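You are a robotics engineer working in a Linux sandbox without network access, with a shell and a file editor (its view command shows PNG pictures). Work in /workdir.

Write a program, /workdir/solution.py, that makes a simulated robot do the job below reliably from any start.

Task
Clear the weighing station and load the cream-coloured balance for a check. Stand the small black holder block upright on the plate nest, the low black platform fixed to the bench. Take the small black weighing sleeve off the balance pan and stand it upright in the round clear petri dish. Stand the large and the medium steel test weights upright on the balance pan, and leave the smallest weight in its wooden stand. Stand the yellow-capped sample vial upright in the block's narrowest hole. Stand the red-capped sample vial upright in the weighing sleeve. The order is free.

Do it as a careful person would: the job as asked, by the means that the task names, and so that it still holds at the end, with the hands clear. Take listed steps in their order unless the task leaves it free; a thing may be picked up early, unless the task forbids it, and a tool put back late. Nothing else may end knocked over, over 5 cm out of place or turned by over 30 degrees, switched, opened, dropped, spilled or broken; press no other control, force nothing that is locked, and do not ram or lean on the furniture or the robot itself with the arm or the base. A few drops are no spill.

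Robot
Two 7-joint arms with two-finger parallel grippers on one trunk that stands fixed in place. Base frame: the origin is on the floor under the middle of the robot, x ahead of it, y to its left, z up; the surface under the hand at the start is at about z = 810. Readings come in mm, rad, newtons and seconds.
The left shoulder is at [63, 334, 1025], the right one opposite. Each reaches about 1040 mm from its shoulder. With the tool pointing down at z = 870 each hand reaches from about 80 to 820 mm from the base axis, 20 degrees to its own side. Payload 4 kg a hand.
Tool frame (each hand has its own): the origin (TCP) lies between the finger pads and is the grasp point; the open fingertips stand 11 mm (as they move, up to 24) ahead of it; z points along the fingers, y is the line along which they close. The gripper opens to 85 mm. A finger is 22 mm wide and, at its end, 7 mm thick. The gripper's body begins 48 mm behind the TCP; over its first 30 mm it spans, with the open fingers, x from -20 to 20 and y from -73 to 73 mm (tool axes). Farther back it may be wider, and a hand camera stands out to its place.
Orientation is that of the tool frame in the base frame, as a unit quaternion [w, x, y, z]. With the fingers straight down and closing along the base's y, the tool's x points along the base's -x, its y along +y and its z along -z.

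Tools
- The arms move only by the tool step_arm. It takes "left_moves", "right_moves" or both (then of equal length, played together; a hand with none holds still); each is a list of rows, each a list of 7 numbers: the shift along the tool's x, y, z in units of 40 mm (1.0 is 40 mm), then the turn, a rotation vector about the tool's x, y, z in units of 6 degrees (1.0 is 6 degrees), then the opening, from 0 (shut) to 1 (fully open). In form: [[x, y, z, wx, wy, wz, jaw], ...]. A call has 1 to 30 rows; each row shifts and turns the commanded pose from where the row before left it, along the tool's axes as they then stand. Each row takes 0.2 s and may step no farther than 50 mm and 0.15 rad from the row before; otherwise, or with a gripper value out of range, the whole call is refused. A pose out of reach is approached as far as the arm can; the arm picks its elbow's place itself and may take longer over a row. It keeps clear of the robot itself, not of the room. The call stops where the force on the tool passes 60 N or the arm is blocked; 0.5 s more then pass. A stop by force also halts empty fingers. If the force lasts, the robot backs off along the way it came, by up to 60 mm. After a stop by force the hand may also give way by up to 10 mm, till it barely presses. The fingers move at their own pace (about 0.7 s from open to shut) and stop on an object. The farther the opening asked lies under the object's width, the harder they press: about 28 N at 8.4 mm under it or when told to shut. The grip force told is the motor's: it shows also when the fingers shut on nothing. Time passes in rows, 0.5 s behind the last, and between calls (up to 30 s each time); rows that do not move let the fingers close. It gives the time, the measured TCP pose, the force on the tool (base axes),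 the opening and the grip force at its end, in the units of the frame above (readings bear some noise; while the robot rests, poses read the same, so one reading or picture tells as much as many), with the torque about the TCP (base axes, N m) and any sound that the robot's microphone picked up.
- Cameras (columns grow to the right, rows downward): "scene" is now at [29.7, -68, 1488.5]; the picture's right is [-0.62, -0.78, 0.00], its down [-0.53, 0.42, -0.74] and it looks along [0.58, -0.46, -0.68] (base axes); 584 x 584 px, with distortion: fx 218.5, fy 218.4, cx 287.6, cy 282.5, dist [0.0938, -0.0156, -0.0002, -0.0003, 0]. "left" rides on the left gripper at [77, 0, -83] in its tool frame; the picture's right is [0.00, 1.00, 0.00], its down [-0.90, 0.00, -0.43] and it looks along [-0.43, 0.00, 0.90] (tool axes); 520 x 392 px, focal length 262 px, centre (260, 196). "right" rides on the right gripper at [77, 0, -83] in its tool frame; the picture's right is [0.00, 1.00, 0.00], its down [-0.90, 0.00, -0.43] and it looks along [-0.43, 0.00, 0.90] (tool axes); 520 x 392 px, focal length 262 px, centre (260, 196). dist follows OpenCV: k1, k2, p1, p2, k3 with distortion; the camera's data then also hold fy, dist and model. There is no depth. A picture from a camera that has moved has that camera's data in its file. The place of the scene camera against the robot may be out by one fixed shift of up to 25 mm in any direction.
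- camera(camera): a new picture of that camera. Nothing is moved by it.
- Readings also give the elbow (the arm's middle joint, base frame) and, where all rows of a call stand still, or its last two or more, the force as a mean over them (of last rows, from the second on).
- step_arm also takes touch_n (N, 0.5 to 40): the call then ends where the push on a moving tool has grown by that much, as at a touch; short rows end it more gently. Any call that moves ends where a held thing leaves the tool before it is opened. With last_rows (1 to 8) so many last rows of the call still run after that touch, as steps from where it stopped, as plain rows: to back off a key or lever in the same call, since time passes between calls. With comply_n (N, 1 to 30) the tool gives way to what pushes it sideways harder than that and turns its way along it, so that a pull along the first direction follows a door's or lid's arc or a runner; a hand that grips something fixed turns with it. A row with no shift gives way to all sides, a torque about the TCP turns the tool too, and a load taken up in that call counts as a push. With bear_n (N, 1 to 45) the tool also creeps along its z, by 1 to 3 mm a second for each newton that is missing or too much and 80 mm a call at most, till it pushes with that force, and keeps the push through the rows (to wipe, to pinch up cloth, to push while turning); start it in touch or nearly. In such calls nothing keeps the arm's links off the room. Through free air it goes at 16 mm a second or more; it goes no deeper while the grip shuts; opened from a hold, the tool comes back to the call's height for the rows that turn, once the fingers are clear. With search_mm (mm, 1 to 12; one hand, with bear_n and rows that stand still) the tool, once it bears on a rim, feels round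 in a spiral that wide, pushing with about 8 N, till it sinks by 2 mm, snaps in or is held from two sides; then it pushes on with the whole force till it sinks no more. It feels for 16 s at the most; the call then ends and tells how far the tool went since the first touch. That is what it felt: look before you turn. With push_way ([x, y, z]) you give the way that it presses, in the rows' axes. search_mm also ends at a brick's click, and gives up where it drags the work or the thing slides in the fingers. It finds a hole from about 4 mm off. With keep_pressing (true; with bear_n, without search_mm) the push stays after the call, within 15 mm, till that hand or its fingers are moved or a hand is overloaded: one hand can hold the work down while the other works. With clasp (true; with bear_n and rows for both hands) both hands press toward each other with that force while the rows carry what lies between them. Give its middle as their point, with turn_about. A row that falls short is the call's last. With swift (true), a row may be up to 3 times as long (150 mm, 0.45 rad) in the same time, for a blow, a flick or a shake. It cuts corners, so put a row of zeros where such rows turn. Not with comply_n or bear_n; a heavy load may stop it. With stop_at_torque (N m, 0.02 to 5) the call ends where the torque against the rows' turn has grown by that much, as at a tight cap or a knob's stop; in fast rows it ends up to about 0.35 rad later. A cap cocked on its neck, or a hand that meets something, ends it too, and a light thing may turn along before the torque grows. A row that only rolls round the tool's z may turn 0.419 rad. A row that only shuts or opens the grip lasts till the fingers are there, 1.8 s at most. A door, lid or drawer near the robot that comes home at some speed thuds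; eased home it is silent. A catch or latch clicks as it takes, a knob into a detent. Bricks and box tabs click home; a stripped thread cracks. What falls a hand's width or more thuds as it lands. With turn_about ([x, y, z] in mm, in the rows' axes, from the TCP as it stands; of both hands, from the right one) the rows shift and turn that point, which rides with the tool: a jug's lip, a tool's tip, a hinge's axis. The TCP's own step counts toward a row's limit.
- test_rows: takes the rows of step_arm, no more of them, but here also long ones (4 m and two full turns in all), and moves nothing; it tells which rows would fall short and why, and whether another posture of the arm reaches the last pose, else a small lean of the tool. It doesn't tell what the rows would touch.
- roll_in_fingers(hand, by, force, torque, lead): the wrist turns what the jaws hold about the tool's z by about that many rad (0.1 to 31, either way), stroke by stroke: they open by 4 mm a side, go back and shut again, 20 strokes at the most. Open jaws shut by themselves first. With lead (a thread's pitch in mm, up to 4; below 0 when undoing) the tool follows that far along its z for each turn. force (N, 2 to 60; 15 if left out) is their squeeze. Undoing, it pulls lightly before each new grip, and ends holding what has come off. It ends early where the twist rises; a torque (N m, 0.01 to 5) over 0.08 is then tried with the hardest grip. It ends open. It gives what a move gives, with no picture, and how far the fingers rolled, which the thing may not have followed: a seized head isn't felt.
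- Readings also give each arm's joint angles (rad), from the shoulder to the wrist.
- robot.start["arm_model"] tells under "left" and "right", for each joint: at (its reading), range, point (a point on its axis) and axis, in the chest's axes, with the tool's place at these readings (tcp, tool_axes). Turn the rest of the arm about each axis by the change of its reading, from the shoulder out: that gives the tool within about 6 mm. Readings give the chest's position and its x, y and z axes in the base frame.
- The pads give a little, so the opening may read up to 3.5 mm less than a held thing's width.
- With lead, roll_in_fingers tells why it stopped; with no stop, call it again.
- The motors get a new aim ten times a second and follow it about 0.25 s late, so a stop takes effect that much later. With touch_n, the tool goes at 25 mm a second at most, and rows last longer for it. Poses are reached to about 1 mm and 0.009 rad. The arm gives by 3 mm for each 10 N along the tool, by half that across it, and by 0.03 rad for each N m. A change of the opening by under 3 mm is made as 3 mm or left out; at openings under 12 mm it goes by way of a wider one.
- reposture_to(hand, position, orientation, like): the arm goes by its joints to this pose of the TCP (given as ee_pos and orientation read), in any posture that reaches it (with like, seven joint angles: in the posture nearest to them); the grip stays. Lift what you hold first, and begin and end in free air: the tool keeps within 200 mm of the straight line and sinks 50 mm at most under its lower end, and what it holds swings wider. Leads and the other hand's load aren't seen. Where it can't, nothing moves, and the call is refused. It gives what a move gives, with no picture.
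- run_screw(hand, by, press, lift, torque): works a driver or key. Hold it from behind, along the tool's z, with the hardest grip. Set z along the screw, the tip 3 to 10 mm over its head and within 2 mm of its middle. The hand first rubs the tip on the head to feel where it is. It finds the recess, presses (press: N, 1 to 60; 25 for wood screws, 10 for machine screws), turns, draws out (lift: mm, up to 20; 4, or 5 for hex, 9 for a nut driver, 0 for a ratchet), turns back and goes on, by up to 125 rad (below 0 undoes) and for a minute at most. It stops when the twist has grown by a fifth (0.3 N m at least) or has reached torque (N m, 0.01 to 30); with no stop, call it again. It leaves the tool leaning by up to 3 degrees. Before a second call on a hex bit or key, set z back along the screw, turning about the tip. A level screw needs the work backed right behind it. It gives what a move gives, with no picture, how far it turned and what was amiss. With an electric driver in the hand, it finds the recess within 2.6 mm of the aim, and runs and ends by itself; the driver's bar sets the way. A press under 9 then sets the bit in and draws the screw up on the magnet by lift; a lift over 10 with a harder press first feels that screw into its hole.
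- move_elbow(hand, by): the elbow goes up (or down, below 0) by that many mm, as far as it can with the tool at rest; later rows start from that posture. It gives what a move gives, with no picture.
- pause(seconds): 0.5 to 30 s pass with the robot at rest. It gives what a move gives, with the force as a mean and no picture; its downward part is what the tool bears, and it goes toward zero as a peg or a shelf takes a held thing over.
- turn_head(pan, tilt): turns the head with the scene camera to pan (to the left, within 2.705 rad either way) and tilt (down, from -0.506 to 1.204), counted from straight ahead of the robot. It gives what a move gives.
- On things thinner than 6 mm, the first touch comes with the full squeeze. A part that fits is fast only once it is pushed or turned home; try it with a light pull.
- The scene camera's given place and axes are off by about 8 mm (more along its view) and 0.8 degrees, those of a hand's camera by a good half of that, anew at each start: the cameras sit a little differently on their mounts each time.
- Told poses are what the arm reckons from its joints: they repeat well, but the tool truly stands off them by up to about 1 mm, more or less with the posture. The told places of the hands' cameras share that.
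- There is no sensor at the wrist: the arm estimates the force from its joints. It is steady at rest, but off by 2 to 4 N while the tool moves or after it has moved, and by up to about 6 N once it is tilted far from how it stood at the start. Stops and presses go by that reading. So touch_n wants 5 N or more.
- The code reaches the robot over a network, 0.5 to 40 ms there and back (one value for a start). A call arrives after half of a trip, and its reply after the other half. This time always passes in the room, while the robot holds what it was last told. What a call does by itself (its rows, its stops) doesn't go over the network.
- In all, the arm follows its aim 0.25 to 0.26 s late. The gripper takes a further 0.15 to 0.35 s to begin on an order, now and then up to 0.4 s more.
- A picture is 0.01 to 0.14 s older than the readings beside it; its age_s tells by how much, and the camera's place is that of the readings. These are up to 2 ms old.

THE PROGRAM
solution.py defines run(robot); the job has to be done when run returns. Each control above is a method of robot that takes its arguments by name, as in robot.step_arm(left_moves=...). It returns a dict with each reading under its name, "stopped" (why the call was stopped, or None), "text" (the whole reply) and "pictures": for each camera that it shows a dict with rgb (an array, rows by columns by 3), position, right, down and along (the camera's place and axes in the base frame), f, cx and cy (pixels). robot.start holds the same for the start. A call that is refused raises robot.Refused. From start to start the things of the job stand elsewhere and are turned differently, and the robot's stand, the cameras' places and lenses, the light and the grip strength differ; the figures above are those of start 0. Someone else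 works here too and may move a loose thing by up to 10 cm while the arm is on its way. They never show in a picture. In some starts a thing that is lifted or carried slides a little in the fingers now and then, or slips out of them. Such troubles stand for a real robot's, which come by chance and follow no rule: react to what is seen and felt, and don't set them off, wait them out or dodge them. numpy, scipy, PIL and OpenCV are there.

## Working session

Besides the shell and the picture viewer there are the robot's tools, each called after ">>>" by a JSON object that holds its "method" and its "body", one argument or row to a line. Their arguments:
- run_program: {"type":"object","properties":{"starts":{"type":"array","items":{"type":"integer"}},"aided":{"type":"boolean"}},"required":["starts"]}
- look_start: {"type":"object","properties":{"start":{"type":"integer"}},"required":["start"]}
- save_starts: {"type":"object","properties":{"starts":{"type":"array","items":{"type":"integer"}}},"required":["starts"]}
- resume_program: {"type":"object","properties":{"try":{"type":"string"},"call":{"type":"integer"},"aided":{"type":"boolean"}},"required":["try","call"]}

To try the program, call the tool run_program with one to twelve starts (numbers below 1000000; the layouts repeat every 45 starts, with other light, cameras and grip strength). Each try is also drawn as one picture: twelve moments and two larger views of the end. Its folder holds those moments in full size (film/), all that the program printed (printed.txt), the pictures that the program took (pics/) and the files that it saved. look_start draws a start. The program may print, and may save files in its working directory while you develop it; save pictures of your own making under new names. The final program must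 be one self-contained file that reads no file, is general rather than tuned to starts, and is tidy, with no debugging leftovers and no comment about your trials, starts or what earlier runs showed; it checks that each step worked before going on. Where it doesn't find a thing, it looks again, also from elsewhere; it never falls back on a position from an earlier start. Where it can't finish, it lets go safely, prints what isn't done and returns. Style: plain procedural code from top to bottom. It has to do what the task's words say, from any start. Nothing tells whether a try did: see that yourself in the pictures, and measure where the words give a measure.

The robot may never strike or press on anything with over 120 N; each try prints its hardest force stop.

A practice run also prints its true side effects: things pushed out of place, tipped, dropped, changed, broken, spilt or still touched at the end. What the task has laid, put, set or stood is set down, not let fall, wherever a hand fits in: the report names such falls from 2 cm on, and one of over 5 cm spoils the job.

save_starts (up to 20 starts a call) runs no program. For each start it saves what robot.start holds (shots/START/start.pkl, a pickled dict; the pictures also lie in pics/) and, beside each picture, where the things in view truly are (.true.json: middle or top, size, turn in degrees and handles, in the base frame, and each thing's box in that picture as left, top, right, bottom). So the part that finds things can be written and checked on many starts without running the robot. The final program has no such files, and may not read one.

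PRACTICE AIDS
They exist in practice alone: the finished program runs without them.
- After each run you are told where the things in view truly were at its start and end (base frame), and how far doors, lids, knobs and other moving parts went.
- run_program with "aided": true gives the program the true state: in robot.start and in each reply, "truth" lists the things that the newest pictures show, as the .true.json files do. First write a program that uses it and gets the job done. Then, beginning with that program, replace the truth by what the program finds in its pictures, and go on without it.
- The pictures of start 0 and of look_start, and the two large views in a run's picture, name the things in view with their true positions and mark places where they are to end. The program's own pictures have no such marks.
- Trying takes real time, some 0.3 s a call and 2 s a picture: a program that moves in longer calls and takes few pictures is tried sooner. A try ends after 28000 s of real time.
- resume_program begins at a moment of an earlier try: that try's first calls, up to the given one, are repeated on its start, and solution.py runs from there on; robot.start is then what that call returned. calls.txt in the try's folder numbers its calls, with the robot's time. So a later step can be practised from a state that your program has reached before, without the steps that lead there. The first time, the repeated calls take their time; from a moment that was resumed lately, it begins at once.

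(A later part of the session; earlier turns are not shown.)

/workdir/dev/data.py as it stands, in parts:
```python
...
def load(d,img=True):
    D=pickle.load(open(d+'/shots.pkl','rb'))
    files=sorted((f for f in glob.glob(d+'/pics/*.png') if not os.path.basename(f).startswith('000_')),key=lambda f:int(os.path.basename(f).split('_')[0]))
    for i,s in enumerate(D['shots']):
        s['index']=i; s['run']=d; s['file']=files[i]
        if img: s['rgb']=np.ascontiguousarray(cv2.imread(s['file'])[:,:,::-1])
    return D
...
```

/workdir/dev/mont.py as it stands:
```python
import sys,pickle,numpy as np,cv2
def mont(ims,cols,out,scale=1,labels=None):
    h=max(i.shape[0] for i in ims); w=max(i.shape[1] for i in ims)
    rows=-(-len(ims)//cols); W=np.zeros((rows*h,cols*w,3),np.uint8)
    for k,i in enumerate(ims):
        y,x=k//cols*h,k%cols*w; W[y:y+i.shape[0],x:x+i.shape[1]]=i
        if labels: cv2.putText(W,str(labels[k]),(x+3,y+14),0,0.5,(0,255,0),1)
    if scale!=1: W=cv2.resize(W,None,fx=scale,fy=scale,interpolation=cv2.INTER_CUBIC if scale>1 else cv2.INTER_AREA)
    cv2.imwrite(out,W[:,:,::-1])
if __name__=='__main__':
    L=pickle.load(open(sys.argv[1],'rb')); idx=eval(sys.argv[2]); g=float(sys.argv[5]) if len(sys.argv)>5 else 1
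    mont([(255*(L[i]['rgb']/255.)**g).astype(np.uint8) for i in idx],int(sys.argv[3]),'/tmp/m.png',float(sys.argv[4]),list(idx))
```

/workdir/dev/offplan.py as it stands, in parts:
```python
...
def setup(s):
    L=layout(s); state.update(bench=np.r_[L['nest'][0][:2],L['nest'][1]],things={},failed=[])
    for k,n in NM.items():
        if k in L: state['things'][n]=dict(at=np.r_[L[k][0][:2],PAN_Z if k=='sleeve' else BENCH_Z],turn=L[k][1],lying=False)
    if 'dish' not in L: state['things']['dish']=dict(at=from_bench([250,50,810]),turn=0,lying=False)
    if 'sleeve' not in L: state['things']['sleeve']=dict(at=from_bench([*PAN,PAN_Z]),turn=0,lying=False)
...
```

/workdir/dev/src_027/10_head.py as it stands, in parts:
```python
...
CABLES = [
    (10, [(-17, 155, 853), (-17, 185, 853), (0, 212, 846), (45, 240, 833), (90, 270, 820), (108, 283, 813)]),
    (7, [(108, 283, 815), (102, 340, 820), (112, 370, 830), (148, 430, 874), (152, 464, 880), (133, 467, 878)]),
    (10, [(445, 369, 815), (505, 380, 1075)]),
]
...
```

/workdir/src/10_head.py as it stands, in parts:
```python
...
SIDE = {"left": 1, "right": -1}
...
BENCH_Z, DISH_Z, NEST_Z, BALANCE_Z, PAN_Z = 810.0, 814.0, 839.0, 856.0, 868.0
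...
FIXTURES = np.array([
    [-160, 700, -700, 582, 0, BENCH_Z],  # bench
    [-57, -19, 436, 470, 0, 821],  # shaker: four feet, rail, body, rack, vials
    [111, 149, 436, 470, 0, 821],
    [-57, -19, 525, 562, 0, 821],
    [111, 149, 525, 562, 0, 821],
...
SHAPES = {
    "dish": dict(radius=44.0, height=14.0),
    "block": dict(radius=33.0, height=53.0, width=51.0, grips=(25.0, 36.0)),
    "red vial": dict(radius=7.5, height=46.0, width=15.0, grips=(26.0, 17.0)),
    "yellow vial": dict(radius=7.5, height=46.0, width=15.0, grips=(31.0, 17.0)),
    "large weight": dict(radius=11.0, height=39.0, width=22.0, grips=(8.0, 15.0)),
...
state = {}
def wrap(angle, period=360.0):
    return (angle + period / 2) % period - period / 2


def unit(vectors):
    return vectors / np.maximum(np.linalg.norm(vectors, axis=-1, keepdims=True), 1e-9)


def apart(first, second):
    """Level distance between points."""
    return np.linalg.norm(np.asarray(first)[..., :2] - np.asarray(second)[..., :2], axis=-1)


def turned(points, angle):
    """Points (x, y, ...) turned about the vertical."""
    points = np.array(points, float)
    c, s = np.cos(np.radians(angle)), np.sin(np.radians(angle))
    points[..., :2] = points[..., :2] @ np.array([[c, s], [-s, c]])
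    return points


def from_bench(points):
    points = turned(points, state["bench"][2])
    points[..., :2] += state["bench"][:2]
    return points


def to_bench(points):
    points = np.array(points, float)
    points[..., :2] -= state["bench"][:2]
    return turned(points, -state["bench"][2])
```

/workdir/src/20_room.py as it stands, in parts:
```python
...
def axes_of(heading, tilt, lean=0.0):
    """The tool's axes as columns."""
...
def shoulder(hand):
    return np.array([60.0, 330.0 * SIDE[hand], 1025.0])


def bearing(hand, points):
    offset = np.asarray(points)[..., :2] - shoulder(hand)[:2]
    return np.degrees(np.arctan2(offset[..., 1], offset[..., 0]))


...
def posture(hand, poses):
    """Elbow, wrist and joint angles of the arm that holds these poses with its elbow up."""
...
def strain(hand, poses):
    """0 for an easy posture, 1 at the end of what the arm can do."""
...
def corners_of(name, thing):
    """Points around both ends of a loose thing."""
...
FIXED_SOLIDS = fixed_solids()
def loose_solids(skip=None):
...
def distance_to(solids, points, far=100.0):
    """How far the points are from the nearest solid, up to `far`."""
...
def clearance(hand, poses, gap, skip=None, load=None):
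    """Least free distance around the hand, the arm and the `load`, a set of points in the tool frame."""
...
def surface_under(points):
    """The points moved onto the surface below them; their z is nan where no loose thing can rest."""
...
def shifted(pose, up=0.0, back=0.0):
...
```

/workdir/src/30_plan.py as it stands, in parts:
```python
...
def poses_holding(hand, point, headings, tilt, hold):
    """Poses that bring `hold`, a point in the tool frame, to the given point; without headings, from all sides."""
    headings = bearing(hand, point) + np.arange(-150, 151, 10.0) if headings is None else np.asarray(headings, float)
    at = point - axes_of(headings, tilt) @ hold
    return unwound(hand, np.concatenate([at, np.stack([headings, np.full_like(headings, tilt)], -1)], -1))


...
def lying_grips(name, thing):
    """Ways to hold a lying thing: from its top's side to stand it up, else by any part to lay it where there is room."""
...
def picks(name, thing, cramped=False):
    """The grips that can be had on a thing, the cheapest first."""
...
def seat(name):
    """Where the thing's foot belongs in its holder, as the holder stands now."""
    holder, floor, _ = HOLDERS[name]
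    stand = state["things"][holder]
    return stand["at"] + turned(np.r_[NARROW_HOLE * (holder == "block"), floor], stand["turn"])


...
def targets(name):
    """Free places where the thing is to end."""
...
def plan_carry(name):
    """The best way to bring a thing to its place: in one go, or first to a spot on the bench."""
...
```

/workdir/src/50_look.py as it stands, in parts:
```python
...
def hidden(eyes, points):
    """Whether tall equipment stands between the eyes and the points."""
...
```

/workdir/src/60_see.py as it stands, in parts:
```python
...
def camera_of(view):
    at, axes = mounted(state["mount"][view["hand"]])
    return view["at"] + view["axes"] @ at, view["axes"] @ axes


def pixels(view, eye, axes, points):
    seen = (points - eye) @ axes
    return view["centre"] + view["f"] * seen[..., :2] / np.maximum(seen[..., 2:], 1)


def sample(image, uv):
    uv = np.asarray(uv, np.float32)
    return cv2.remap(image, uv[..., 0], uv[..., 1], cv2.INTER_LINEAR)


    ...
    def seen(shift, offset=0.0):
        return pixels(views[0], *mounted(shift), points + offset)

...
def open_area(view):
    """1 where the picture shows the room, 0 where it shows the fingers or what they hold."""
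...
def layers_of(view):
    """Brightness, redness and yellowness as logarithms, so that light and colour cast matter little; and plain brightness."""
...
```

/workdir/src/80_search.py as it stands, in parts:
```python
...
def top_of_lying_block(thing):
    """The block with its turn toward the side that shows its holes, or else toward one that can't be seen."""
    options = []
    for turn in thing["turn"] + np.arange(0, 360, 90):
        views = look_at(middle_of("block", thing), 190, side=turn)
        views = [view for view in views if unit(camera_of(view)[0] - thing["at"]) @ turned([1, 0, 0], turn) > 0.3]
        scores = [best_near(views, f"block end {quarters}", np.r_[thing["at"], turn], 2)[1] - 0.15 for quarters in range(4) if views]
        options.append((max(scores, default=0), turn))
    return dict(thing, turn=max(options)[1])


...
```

```bash
cd /workdir; sed -i 's/np.r_\[thing\["at"\], turn\], 2)\[1\] - 0.15/np.r_[thing["at"], turn], 2)[1] - 0.25/' src/80_search.py; cat > dev/mc.py <<'E'
exec(open('/workdir/dev/offplan.py').read().split("if __name__")[0])
import pickle
BOX=FIXED_SOLIDS[1:]
def free(name,th):
    P=corners_of(name,th); P=np.vstack([P,(P[:8]+P[8:])/2,(P[:8]*3+P[8:])/4,(P[:8]+3*P[8:])/4])
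    b=to_bench(th['at'])
    return distance_to(np.vstack([BOX[:len(FIXTURES)-1],loose_solids(name)]),P).min()>0.3 and distance_to(BOX[len(FIXTURES)-1:],th['at'][None]+[0,0,8])[0]>3 and -155<b[0]<480 and -300<b[1]<575
def solve(name,th):
    T=state['things']; T[name]=th; out=[]
    for _ in range(4):
        p=plan_carry(name)
        if not np.isfinite(p['cost']): return out+['NONE']
        out.append('%.1f'%p['cost'])
        if p['final']: return out
        T[name]=dict(at=p['target'],turn=T[name]['turn']+p['place'][3]-p['pick'][3],lying=p['lying'] and T[name]['lying'])
    return out+['LOOP']
if __name__=='__main__':
  mode,N,seed=sys.argv[1],int(sys.argv[2]),int(sys.argv[3]); rng=np.random.default_rng(seed); bad=[]; t0=time.time(); costs=[]
  for i in range(N):
    s=rng.integers(45); setup(s); T=state['things']; name=rng.choice([n for n in T if n!='dish' and (n!='sleeve' or mode!='stand')]); th=T.pop(name); origin=th['at']
    if name!='sleeve' and name!='block': T['sleeve']['at']=seat('sleeve')
    if name=='yellow vial' and 'block' in T: T['block']['at']=from_bench([0,0,NEST_Z])
    if name=='yellow vial' and 'block' not in T: continue
    state['tries']={n:0 for n in SHAPES}; goal=targets(name)[0]
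    while True:
        if mode=='stand': at=np.r_[origin[:2]+turned([rng.uniform(50,100),0],rng.uniform(0,360)),810]; new=dict(th,at=at,turn=rng.uniform(0,360))
        else: new=dict(at=np.r_[(origin+(goal-origin)*rng.uniform(0,1))[:2]+rng.normal(0,25,2),810],turn=rng.uniform(0,360),lying=int(rng.integers(1,3)) if name=='block' else True)
        if free(name,new) and surface_under(new['at'][None])[0,2]==810: break
    if mode=='lie' and name!='block':
        for _ in range(rng.integers(100)):
            nxt=dict(new,at=new['at']+turned([0,1.,0],new['turn']))
            if not free(name,nxt): break
            new=nxt
    r=solve(name,new); costs.append(float(r[0]) if r[0]!='NONE' else 99)
    if r[-1] in ('NONE','LOOP'): bad.append((s,name,new)); print(s,int(state['bench'][2]),name,to_bench(new['at'])[:2],'%.0f'%wrap(new['turn']-state['bench'][2]),'reach %.0f'%min(apart(new['at'],shoulder(h)) for h in SIDE),r,flush=True)
  print(len(bad),'of',len(costs),'cost pct',np.percentile(costs,[50,75,90]),'%.0fs'%(time.time()-t0)); pickle.dump(bad,open(f'/tmp/bad_{mode}.pkl','wb'))
E
export OMP_NUM_THREADS=1; (timeout 560 python3 dev/mc.py stand 400 1 > /tmp/s.txt 2>&1 &) ; timeout 560 python3 dev/mc.py lie 200 1 > /tmp/l.txt 2>&1; sleep 5; cat /tmp/s.txt /tmp/l.txt
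```

```text
11 0 medium weight [  9.8 200.7] -52 reach 392 ['NONE']
42 45 yellow vial [379.5 -98. ] 87 reach 1106 ['NONE']
39 45 yellow vial [ 215.3 -258.9] -37 reach 1061 ['NONE']
20 0 medium weight [122.1 425.7] -19 reach 510 ['NONE']
39 45 yellow vial [ 253.5 -268.1] -90 reach 1095 ['NONE']
39 45 yellow vial [ 344.7 -156.7] 166 reach 1093 ['NONE']
21 45 yellow vial [358.  -78.3] 2 reach 1078 ['NONE']
21 45 yellow vial [323.7 -86.1] 168 reach 1052 ['NONE']
3 45 block [470.3 265.8] 21 reach 871 ['NONE']
9 of 400 cost pct [0.9 1.9 4.2] 70s
21 45 medium weight [171.  447.4] 153 reach 544 ['NONE']
1 45 red vial [ 24.4 153.2] 64 reach 675 ['NONE']
28 45 yellow vial [179.    9.1] -110 reach 923 ['NONE']
44 45 yellow vial [-36.1 -67.1] 61 reach 749 ['NONE']
34 45 block [45.1 98.1] -162 reach 702 ['32.2', '12.7', '12.7', '12.7', 'LOOP']
24 0 medium weight [ -3.6 432.2] 22 reach 336 ['NONE']
4 45 medium weight [ 88.9 433.4] -71 reach 499 ['NONE']
22 45 medium weight [177.  443.7] -76 reach 525 ['NONE']
26 0 block [206.5 178.5] 139 reach 534 ['7.7', '7.7', '7.7', '7.7', 'LOOP']
38 90 medium weight [ 65.7 270. ] -161 reach 455 ['NONE']
39 45 red vial [ 27.6 245.5] -168 reach 615 ['NONE']
39 45 yellow vial [ 78.5 -54.4] 2 reach 822 ['NONE']
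21 45 medium weight [151.1 428.2] 38 reach 550 ['NONE']
8 0 large weight [170.8 454.6] 168 reach 557 ['NONE']
27 45 yellow vial [ 88.8 -25.2] 163 reach 820 ['NONE']
13 0 block [118.  101.9] 168 reach 564 ['7.7', '7.8', '7.7', '7.7', 'LOOP']
23 0 large weight [-30.5 183.7] -115 reach 326 ['NONE']
26 0 block [140.7  64.2] 148 reach 534 ['7.7', '7.7', '7.7', '7.7', 'LOOP']
1 45 large weight [113.3 418. ] -52 reach 541 ['NONE']
16 90 medium weight [184.  461.3] -96 reach 350 ['NONE']
30 45 large weight [124.6 411.4] -156 reach 598 ['NONE']
41 45 medium weight [114.8 346.4] 31 reach 607 ['NONE']
38 90 large weight [155.6 429.5] 33 reach 354 ['NONE']
23 of 200 cost pct [ 9.6 11.3 32.8] 410s
```

```bash
cd /workdir; cat > /tmp/a.py <<'E'
exec(open('/workdir/dev/mc.py').read().split("if __name__")[0])
for s,name,th in pickle.load(open('/tmp/bad_lie.pkl','rb')):
    if not(name=='block' and s==13 or name=='yellow vial'): continue
    setup(s); T=state['things']; T['sleeve']['at']=seat('sleeve')
    if name!='block': T['block']['at']=from_bench([0,0,NEST_Z])
    T[name]=th; G=picks(name,th,True)
    print(s,name,to_bench(th['at']),'dish',to_bench(T['dish']['at']),len(G),[(g['hand'][0],g['tilt'],g['place_tilt'],round(g['cost'],1)) for g in G[:9]])
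    if name=='block':
        for g in lying_grips(name,th)[:7]:
            p=poses_holding('right',th['at'],g['headings'],g['tilt'],g['hold']); q=poses_holding('right',from_bench([200,200,810]),None,g['place_tilt'],g['place_hold'])
            print(g['tilt'],p,strain('right',p),clearance('right',p,60,name),'place',q[15],clearance('right',q[15:16],60,name))
E
python3 /tmp/a.py
```

```text
Traceback (most recent call last):
  File "/tmp/a.py", line 1, in <module>
    exec(open('/workdir/dev/mc.py').read().split("if __name__")[0])
    ~~~~^^^^^^^^^^^^^^^^^^^^^^^^^^^^^^^^^^^^^^^^^^^^^^^^^^^^^^^^^^^
  File "<string>", line 1
    exec(open('/workdir/dev/offplan.py').read().split("
                                                      ^
SyntaxError: unterminated string literal (detected at line 1)
```

```bash
cd /workdir; sed -i '1s/.*/exec(open("\/workdir\/dev\/mc.py").read().split("\\nif __name__")[0])/' /tmp/a.py; python3 /tmp/a.py
```

```text
28 yellow vial [179.    9.1 810. ] dish [367.7 123.  810. ] 0 []
44 yellow vial [-36.1 -67.1 810. ] dish [398.8 147.1 810. ] 0 []
39 yellow vial [ 78.5 -54.4 810. ] dish [255.3 -54.4 810. ] 0 []
27 yellow vial [ 88.8 -25.2 810. ] dish [233.3 104.7 810. ] 0 []
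13 block [118.  101.9 810. ] dish [250.  50. 810.] 62 [('r', 22, -68, np.float64(0.2)), ('r', 0, 0, np.float64(5.0)), ('r', 15, 15, np.float64(5.0)), ('r', -15, -15, np.float64(5.0)), ('r', 0, 0, np.float64(5.9)), ('r', 15, 15, np.float64(5.9)), ('r', 0, 0, np.float64(5.9)), ('r', -15, -15, np.float64(5.9)), ('r', -15, -15, np.float64(6.0))]
-22 [[ 509.8 -663.3  847.3 -191.5  -22. ]] [0.9] [-26.] place [ 583.  -560.3  840.8  -23.8   68. ] [-8.5]
-30 [[ 507.5 -662.8  845.8 -191.5  -30. ]] [0.9] [-26.] place [ 584.3 -560.8  843.2  -23.8   60. ] [8.5]
-38 [[ 505.6 -662.4  843.9 -191.5  -38. ]] [1.] [-36.9] place [ 586.  -561.6  845.1  -23.8   52. ] [16.1]
-46 [[ 504.2 -662.1  841.7 -191.5  -46. ]] [2.4] [-35.3] place [ 588.1 -562.5  846.6  -23.8   44. ] [16.7]
-54 [[ 503.2 -661.9  839.1 -191.5  -54. ]] [2.4] [-40.] place [ 590.4 -563.5  847.5  -23.8   36. ] [17.]
-62 [[ 502.8 -661.8  836.3 -191.5  -62. ]] [2.4] [-40.] place [ 593.  -564.7  848.   -23.8   28. ] [17.3]
-70 [[ 502.8 -661.8  833.2 -191.5  -70. ]] [2.4] [-40.] place [ 595.8 -565.9  848.   -23.8   20. ] [17.3]
```

```bash
cd /workdir; cat > /tmp/a.py <<'E'
exec(open("/workdir/dev/mc.py").read().split("\nif __name__")[0])
setup(39); T=state['things']; th=T['yellow vial']; print(th['at'],to_bench(th['at']),apart(th['at'],shoulder('right')),bearing('right',th['at']),'clamp',from_bench([-10,117,0]),bearing('right',from_bench([-10,117,0])), {n:to_bench(t['at']).round() for n,t in T.items()})
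for tilt in (50,54,58,62,66,70,74,78,82):
    s,c=np.sin(np.radians(tilt)),np.cos(np.radians(tilt))
    for ahead,height in ((12*s,31),(24*s+11*c-7,22)):
        hold=axes_of(0,tilt).T@[ahead,0,-height-24*c-11*s]
        P=poses_holding('right',th['at'],bearing('right',th['at'])+np.arange(-40,41,2.),tilt,hold)
        st=strain('right',P); st2=strain('right',shifted(P,30)); cl=clearance('right',P,24,'yellow vial'); ok=np.maximum(st,st2)<1
        if ok.any(): i=np.where(ok,cl,-99).argmax(); print(tilt,round(ahead),ok.sum(),'swivel',2*i-40,'strain %.2f %.2f clear %.1f'%(st[i],st2[i],cl[i]),'wrist',to_bench(posture('right',P[i])[1]))
        else: print(tilt,round(ahead),'min strain %.2f'%st.min())
E
python3 /tmp/a.py; grep -h 'yellow' runs/020_start39/log.txt | head -3 | cut -c1-150
```

```text
[1096. -234.  810.] [ 263.  -175.4  810. ] 1040.4383691502346 5.294143007399988 clamp [ 696.2 -220.3    0. ] 9.779889218266709 {'block': array([ 66.,  71., 810.]), 'sleeve': array([286., 455., 868.]), 'large weight': array([-13., 411., 810.]), 'medium weight': array([ 29., 367., 810.]), 'yellow vial': array([ 263., -175.,  810.]), 'red vial': array([-71., 377., 810.]), 'dish': array([255., -54., 810.])}
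50 9 min strain 1.64
50 18 min strain 1.54
54 10 min strain 1.49
54 19 min strain 1.39
58 10 min strain 1.35
58 19 min strain 1.26
62 11 min strain 1.24
62 19 min strain 1.15
66 11 min strain 1.14
66 19 min strain 1.06
70 11 min strain 1.07
70 19 3 swivel 2 strain 0.99 0.97 clear -21.6 wrist [ 17.7  14.3 956.4]
74 12 min strain 1.02
74 19 9 swivel 8 strain 0.99 0.96 clear -5.9 wrist [ -6.3  -9.  934.5]
78 12 5 swivel 4 strain 1.00 0.96 clear -24.6 wrist [  7.7   8.2 921.1]
78 19 4 swivel 8 strain 0.98 0.93 clear -6.8 wrist [-10.5  -6.4 912.1]
82 12 2 swivel 4 strain 1.00 0.99 clear -24.7 wrist [  4.5  10.4 898.3]
82 18 4 swivel 8 strain 0.98 0.93 clear -11.9 wrist [-13.3  -4.7 889.3]
## t92 p20   measure yellow vial views 12 r 3 sure 2.93 bench [262.7,-177.0,810.0] shift [0.9,0.1] err[1.6,-0.3] 
## t92 p20   measure yellow vial views 12 r 3 sure 1.03 bench [189.2,-236.4,810.0] shift [0.0,-0.9] err[-8.3,-94.3] 
## t92 p20   measure yellow vial views 12 r 3 sure 0.88 bench [7.3,95.5,810.0] shift [-0.4,-0.2] err[255.3,-142.7] 
```

```bash
cd /workdir; cat > /tmp/a.py <<'E'
exec(open('/workdir/dev/off.py').read())
import collections
C=collections.defaultdict(lambda:collections.defaultdict(int))
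for d in glob.glob('/workdir/runs/027_*')+glob.glob('/workdir/runs/020_*'):
    D=pickle.load(open(d+'/shots.pkl','rb')); state['bench']=D['bench']
    for s in D['shots'][:20]:
        for t in s['truth'] or []:
            if any(k in t['name'] for k in ('hose','cable','lead','cord','plug','jack')): C[t['name']][tuple((to_bench(t.get('centre',t.get('top')))/6).round().astype(int)*6)]+=1
for n,c in C.items(): print(n,[tuple(map(int,k)) for k,v in sorted(c.items(),key=lambda kv:kv[0][1]) if v>8][:30])
V=setup('/workdir/runs/020_start42'); ims=[];lab=[]
p=from_bench([140,455,850]); seen=[]
for v in V:
    eye,axes=camera_of(v); uv=pixels(v,eye,axes,p)
    if 90<uv[0]<430 and 70<uv[1]<300 and np.linalg.norm(eye-p)<300 and all(np.linalg.norm(eye-e)>60 for e in seen) and not v['held']:
        seen.append(eye); k=230/(95*v['f']/((p-eye)@axes[:,2])); im=cv2.warpAffine(v['rgb'],np.array([[k,0,230-k*uv[0]],[0,k,230-k*uv[1]]]),(460,460),flags=cv2.INTER_CUBIC); im=(255*(im/255.)**.6).astype(np.uint8)
        for r,pts in CABLES[1:2]:
            for q in pts: cv2.circle(im,tuple(((pixels(v,eye,axes,from_bench(q))-uv)*k+230).astype(int)),3,(255,0,0),-1)
        ims.append(im); lab.append('%d %s'%(v['index'],to_bench(eye).round()))
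mont(ims[:6],3,'/tmp/m.png',1,lab[:6])
E
python3 /tmp/a.py
```

```text
Traceback (most recent call last):
  File "/tmp/a.py", line 5, in <module>
    D=pickle.load(open(d+'/shots.pkl','rb')); state['bench']=D['bench']
                  ~~~~^^^^^^^^^^^^^^^^^^^^^
FileNotFoundError: [Errno 2] No such file or directory: '/workdir/runs/020_start17/shots.pkl'
```

View /tmp/m.png

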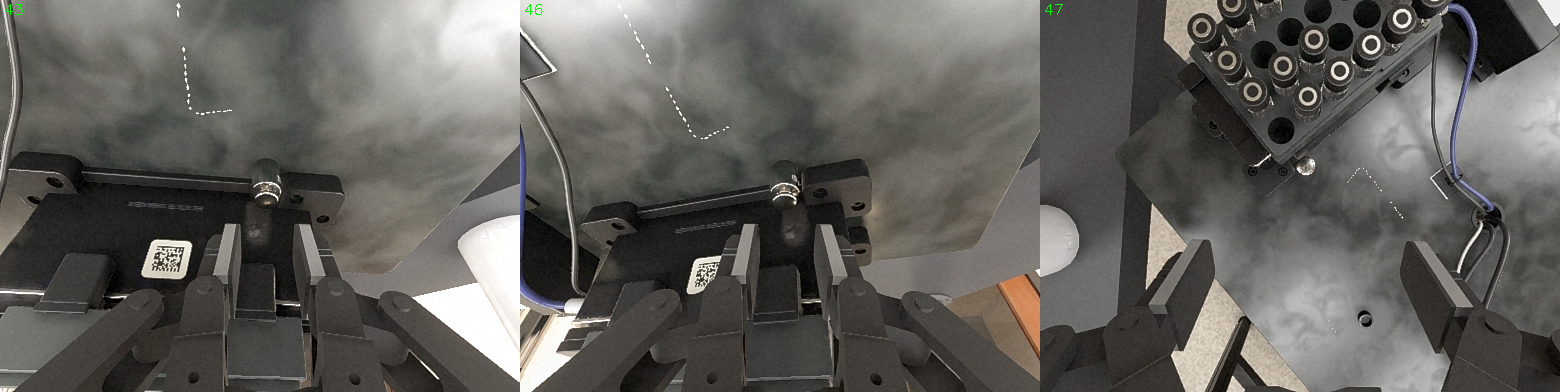

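```bash
cd /workdir; sed -i "s#glob.glob('/workdir/runs/027_\*')+glob.glob('/workdir/runs/020_\*')#glob.glob('/workdir/runs/027_*')#" /tmp/a.py; python3 /tmp/a.py && echo ok
```

```text
air hose [(42, 228, 840), (36, 228, 816)]
clamp sensor lead [(30, 228, 822), (24, 228, 822)]
balance cable [(468, 372, 954)]
shaker lead [(126, 402, 852)]
shaker lead tail []
ok
```

View /tmp/m.png

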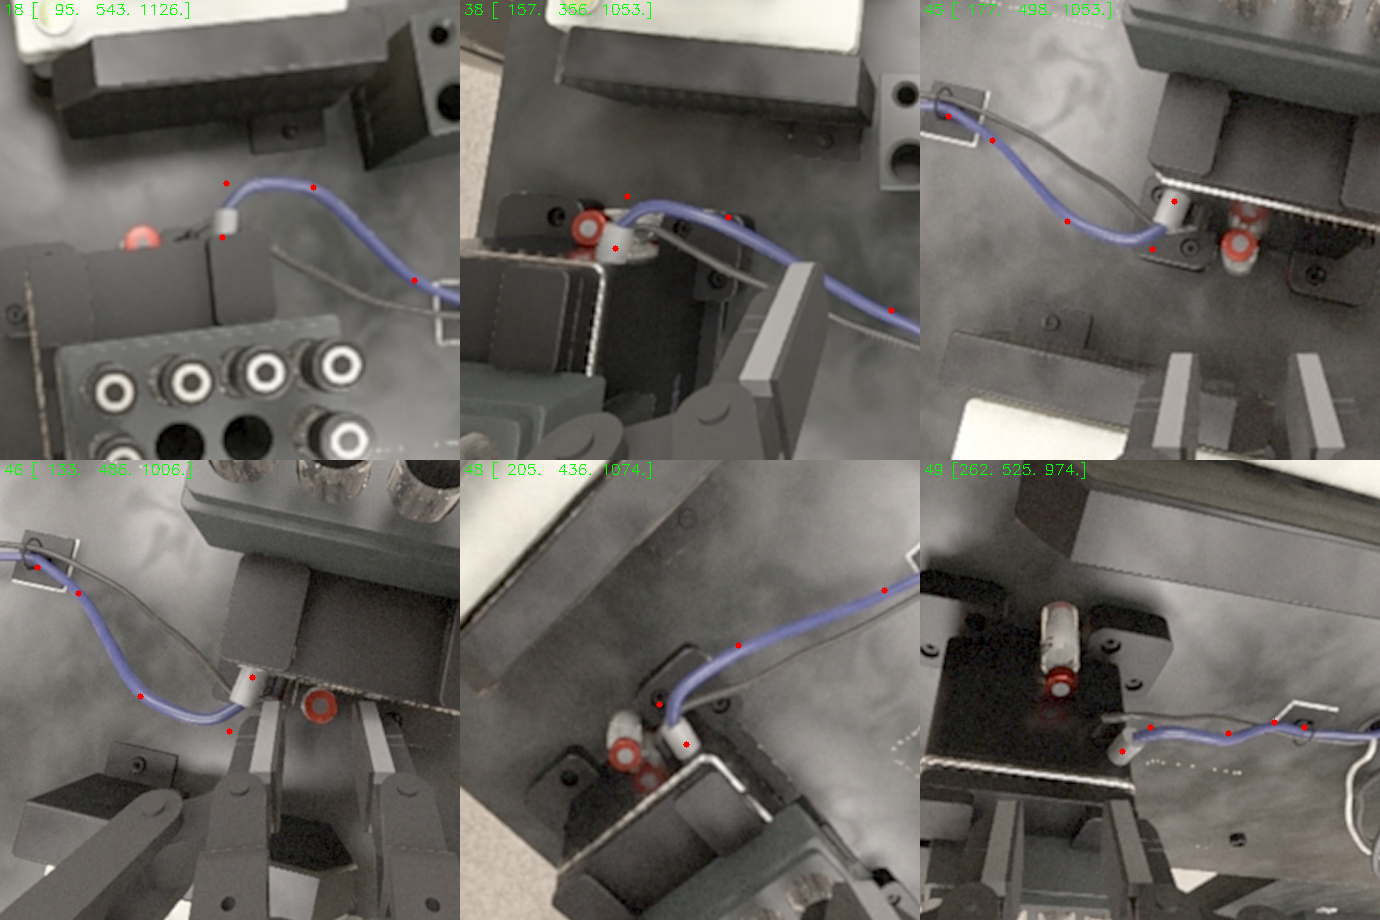

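```bash
cd /workdir; cat > dev/cab.py <<'E'
exec(open('/workdir/dev/off.py').read())
sets=[]
for d in ['020_start42','027_start1','027_start19','027_start2']:
    V=setup('/workdir/runs/'+d); seen=[]
    for v in V:
        eye,axes=camera_of(v)
        if v['held'] or any(np.linalg.norm(eye-e)<40 for e in seen): continue
        seen.append(eye); sets.append((state['bench'].copy(),eye,axes,v,cv2.GaussianBlur(layers_of(v)[...,0],(0,0),.6),open_area(v)))
def plane(y,xs,zs):
    X,Z=np.meshgrid(xs,zs); tot=0*X; n=0*X; sq=0*X
    for b,eye,axes,v,g,op in sets:
        state['bench']=b; P=from_bench(np.dstack([X,0*X+y,Z])); 
        if np.linalg.norm(P.mean((0,1))-eye)>330: continue
        uv=pixels(v,eye,axes,P); t=unit(pixels(v,eye,axes,P+turned([0,1,0],b[2]))-uv); nn=t[...,::-1]*[1,-1]*(3.2*v['f']/np.linalg.norm(P-eye,axis=-1))[...,None]
        w=sample(op,uv)*~hidden(eye,P); a,c,m=sample(g,uv+nn),sample(g,uv-nn),sample(g,uv)
        r=np.maximum(abs(m-(a+c)/2)-abs(a-c)/2,0); tot+=w*r/(r+.1); n+=w
    return tot/(n+3)
ims=[];lab=[]
for y in (170,190,210,230,250,270,300,330,360,380,400,420,440,455):
    x0=-40 if y<235 else 30 if y<280 else 70
    xs=np.arange(x0,x0+100,1.); zs=np.arange(895,808,-1.); s=plane(y,xs,zs); pk=[]; t=cv2.GaussianBlur(s.astype(np.float32),(0,0),.8)
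    ims.append(cv2.resize(cv2.applyColorMap(np.clip(t*700,0,255).astype(np.uint8),cv2.COLORMAP_INFERNO)[...,::-1],None,fx=2,fy=2)); lab.append('y%d x%d'%(y,x0))
    for _ in range(4):
        r,c=np.unravel_index(t.argmax(),t.shape); pk.append('(%d,%d) %.2f'%(xs[c],zs[r],t[r,c])); t[max(r-7,0):r+8,max(c-4,0):c+5]=0
    print(y,*pk)
mont(ims,7,'/tmp/m.png',1,lab)
E
python3 dev/cab.py
```

```text
170 (-17,843) 0.46 (-20,835) 0.44 (-17,825) 0.42 (-22,847) 0.42
190 (-18,835) 0.47 (-16,826) 0.45 (-13,847) 0.39 (-15,855) 0.38
210 (-6,827) 0.46 (0,822) 0.45 (-6,835) 0.39 (-1,830) 0.37
230 (16,817) 0.35 (28,815) 0.30 (20,858) 0.27 (28,850) 0.27
250 (41,813) 0.40 (82,831) 0.31 (37,821) 0.29 (76,836) 0.28
270 (101,813) 0.36 (88,827) 0.32 (100,821) 0.31 (92,819) 0.31
300 (99,819) 0.52 (106,822) 0.44 (101,827) 0.44 (102,811) 0.34
330 (96,822) 0.53 (94,811) 0.48 (110,809) 0.46 (96,830) 0.44
360 (97,820) 0.38 (107,829) 0.38 (102,834) 0.35 (98,812) 0.32
380 (103,825) 0.40 (117,840) 0.32 (104,817) 0.28 (110,859) 0.25
400 (110,830) 0.37 (129,855) 0.33 (111,838) 0.27 (124,865) 0.25
420 (120,842) 0.42 (141,872) 0.35 (139,861) 0.28 (120,850) 0.28
440 (149,879) 0.44 (130,853) 0.39 (129,861) 0.32 (148,887) 0.32
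455 (150,880) 0.46 (140,863) 0.40 (150,871) 0.34 (140,855) 0.31
```

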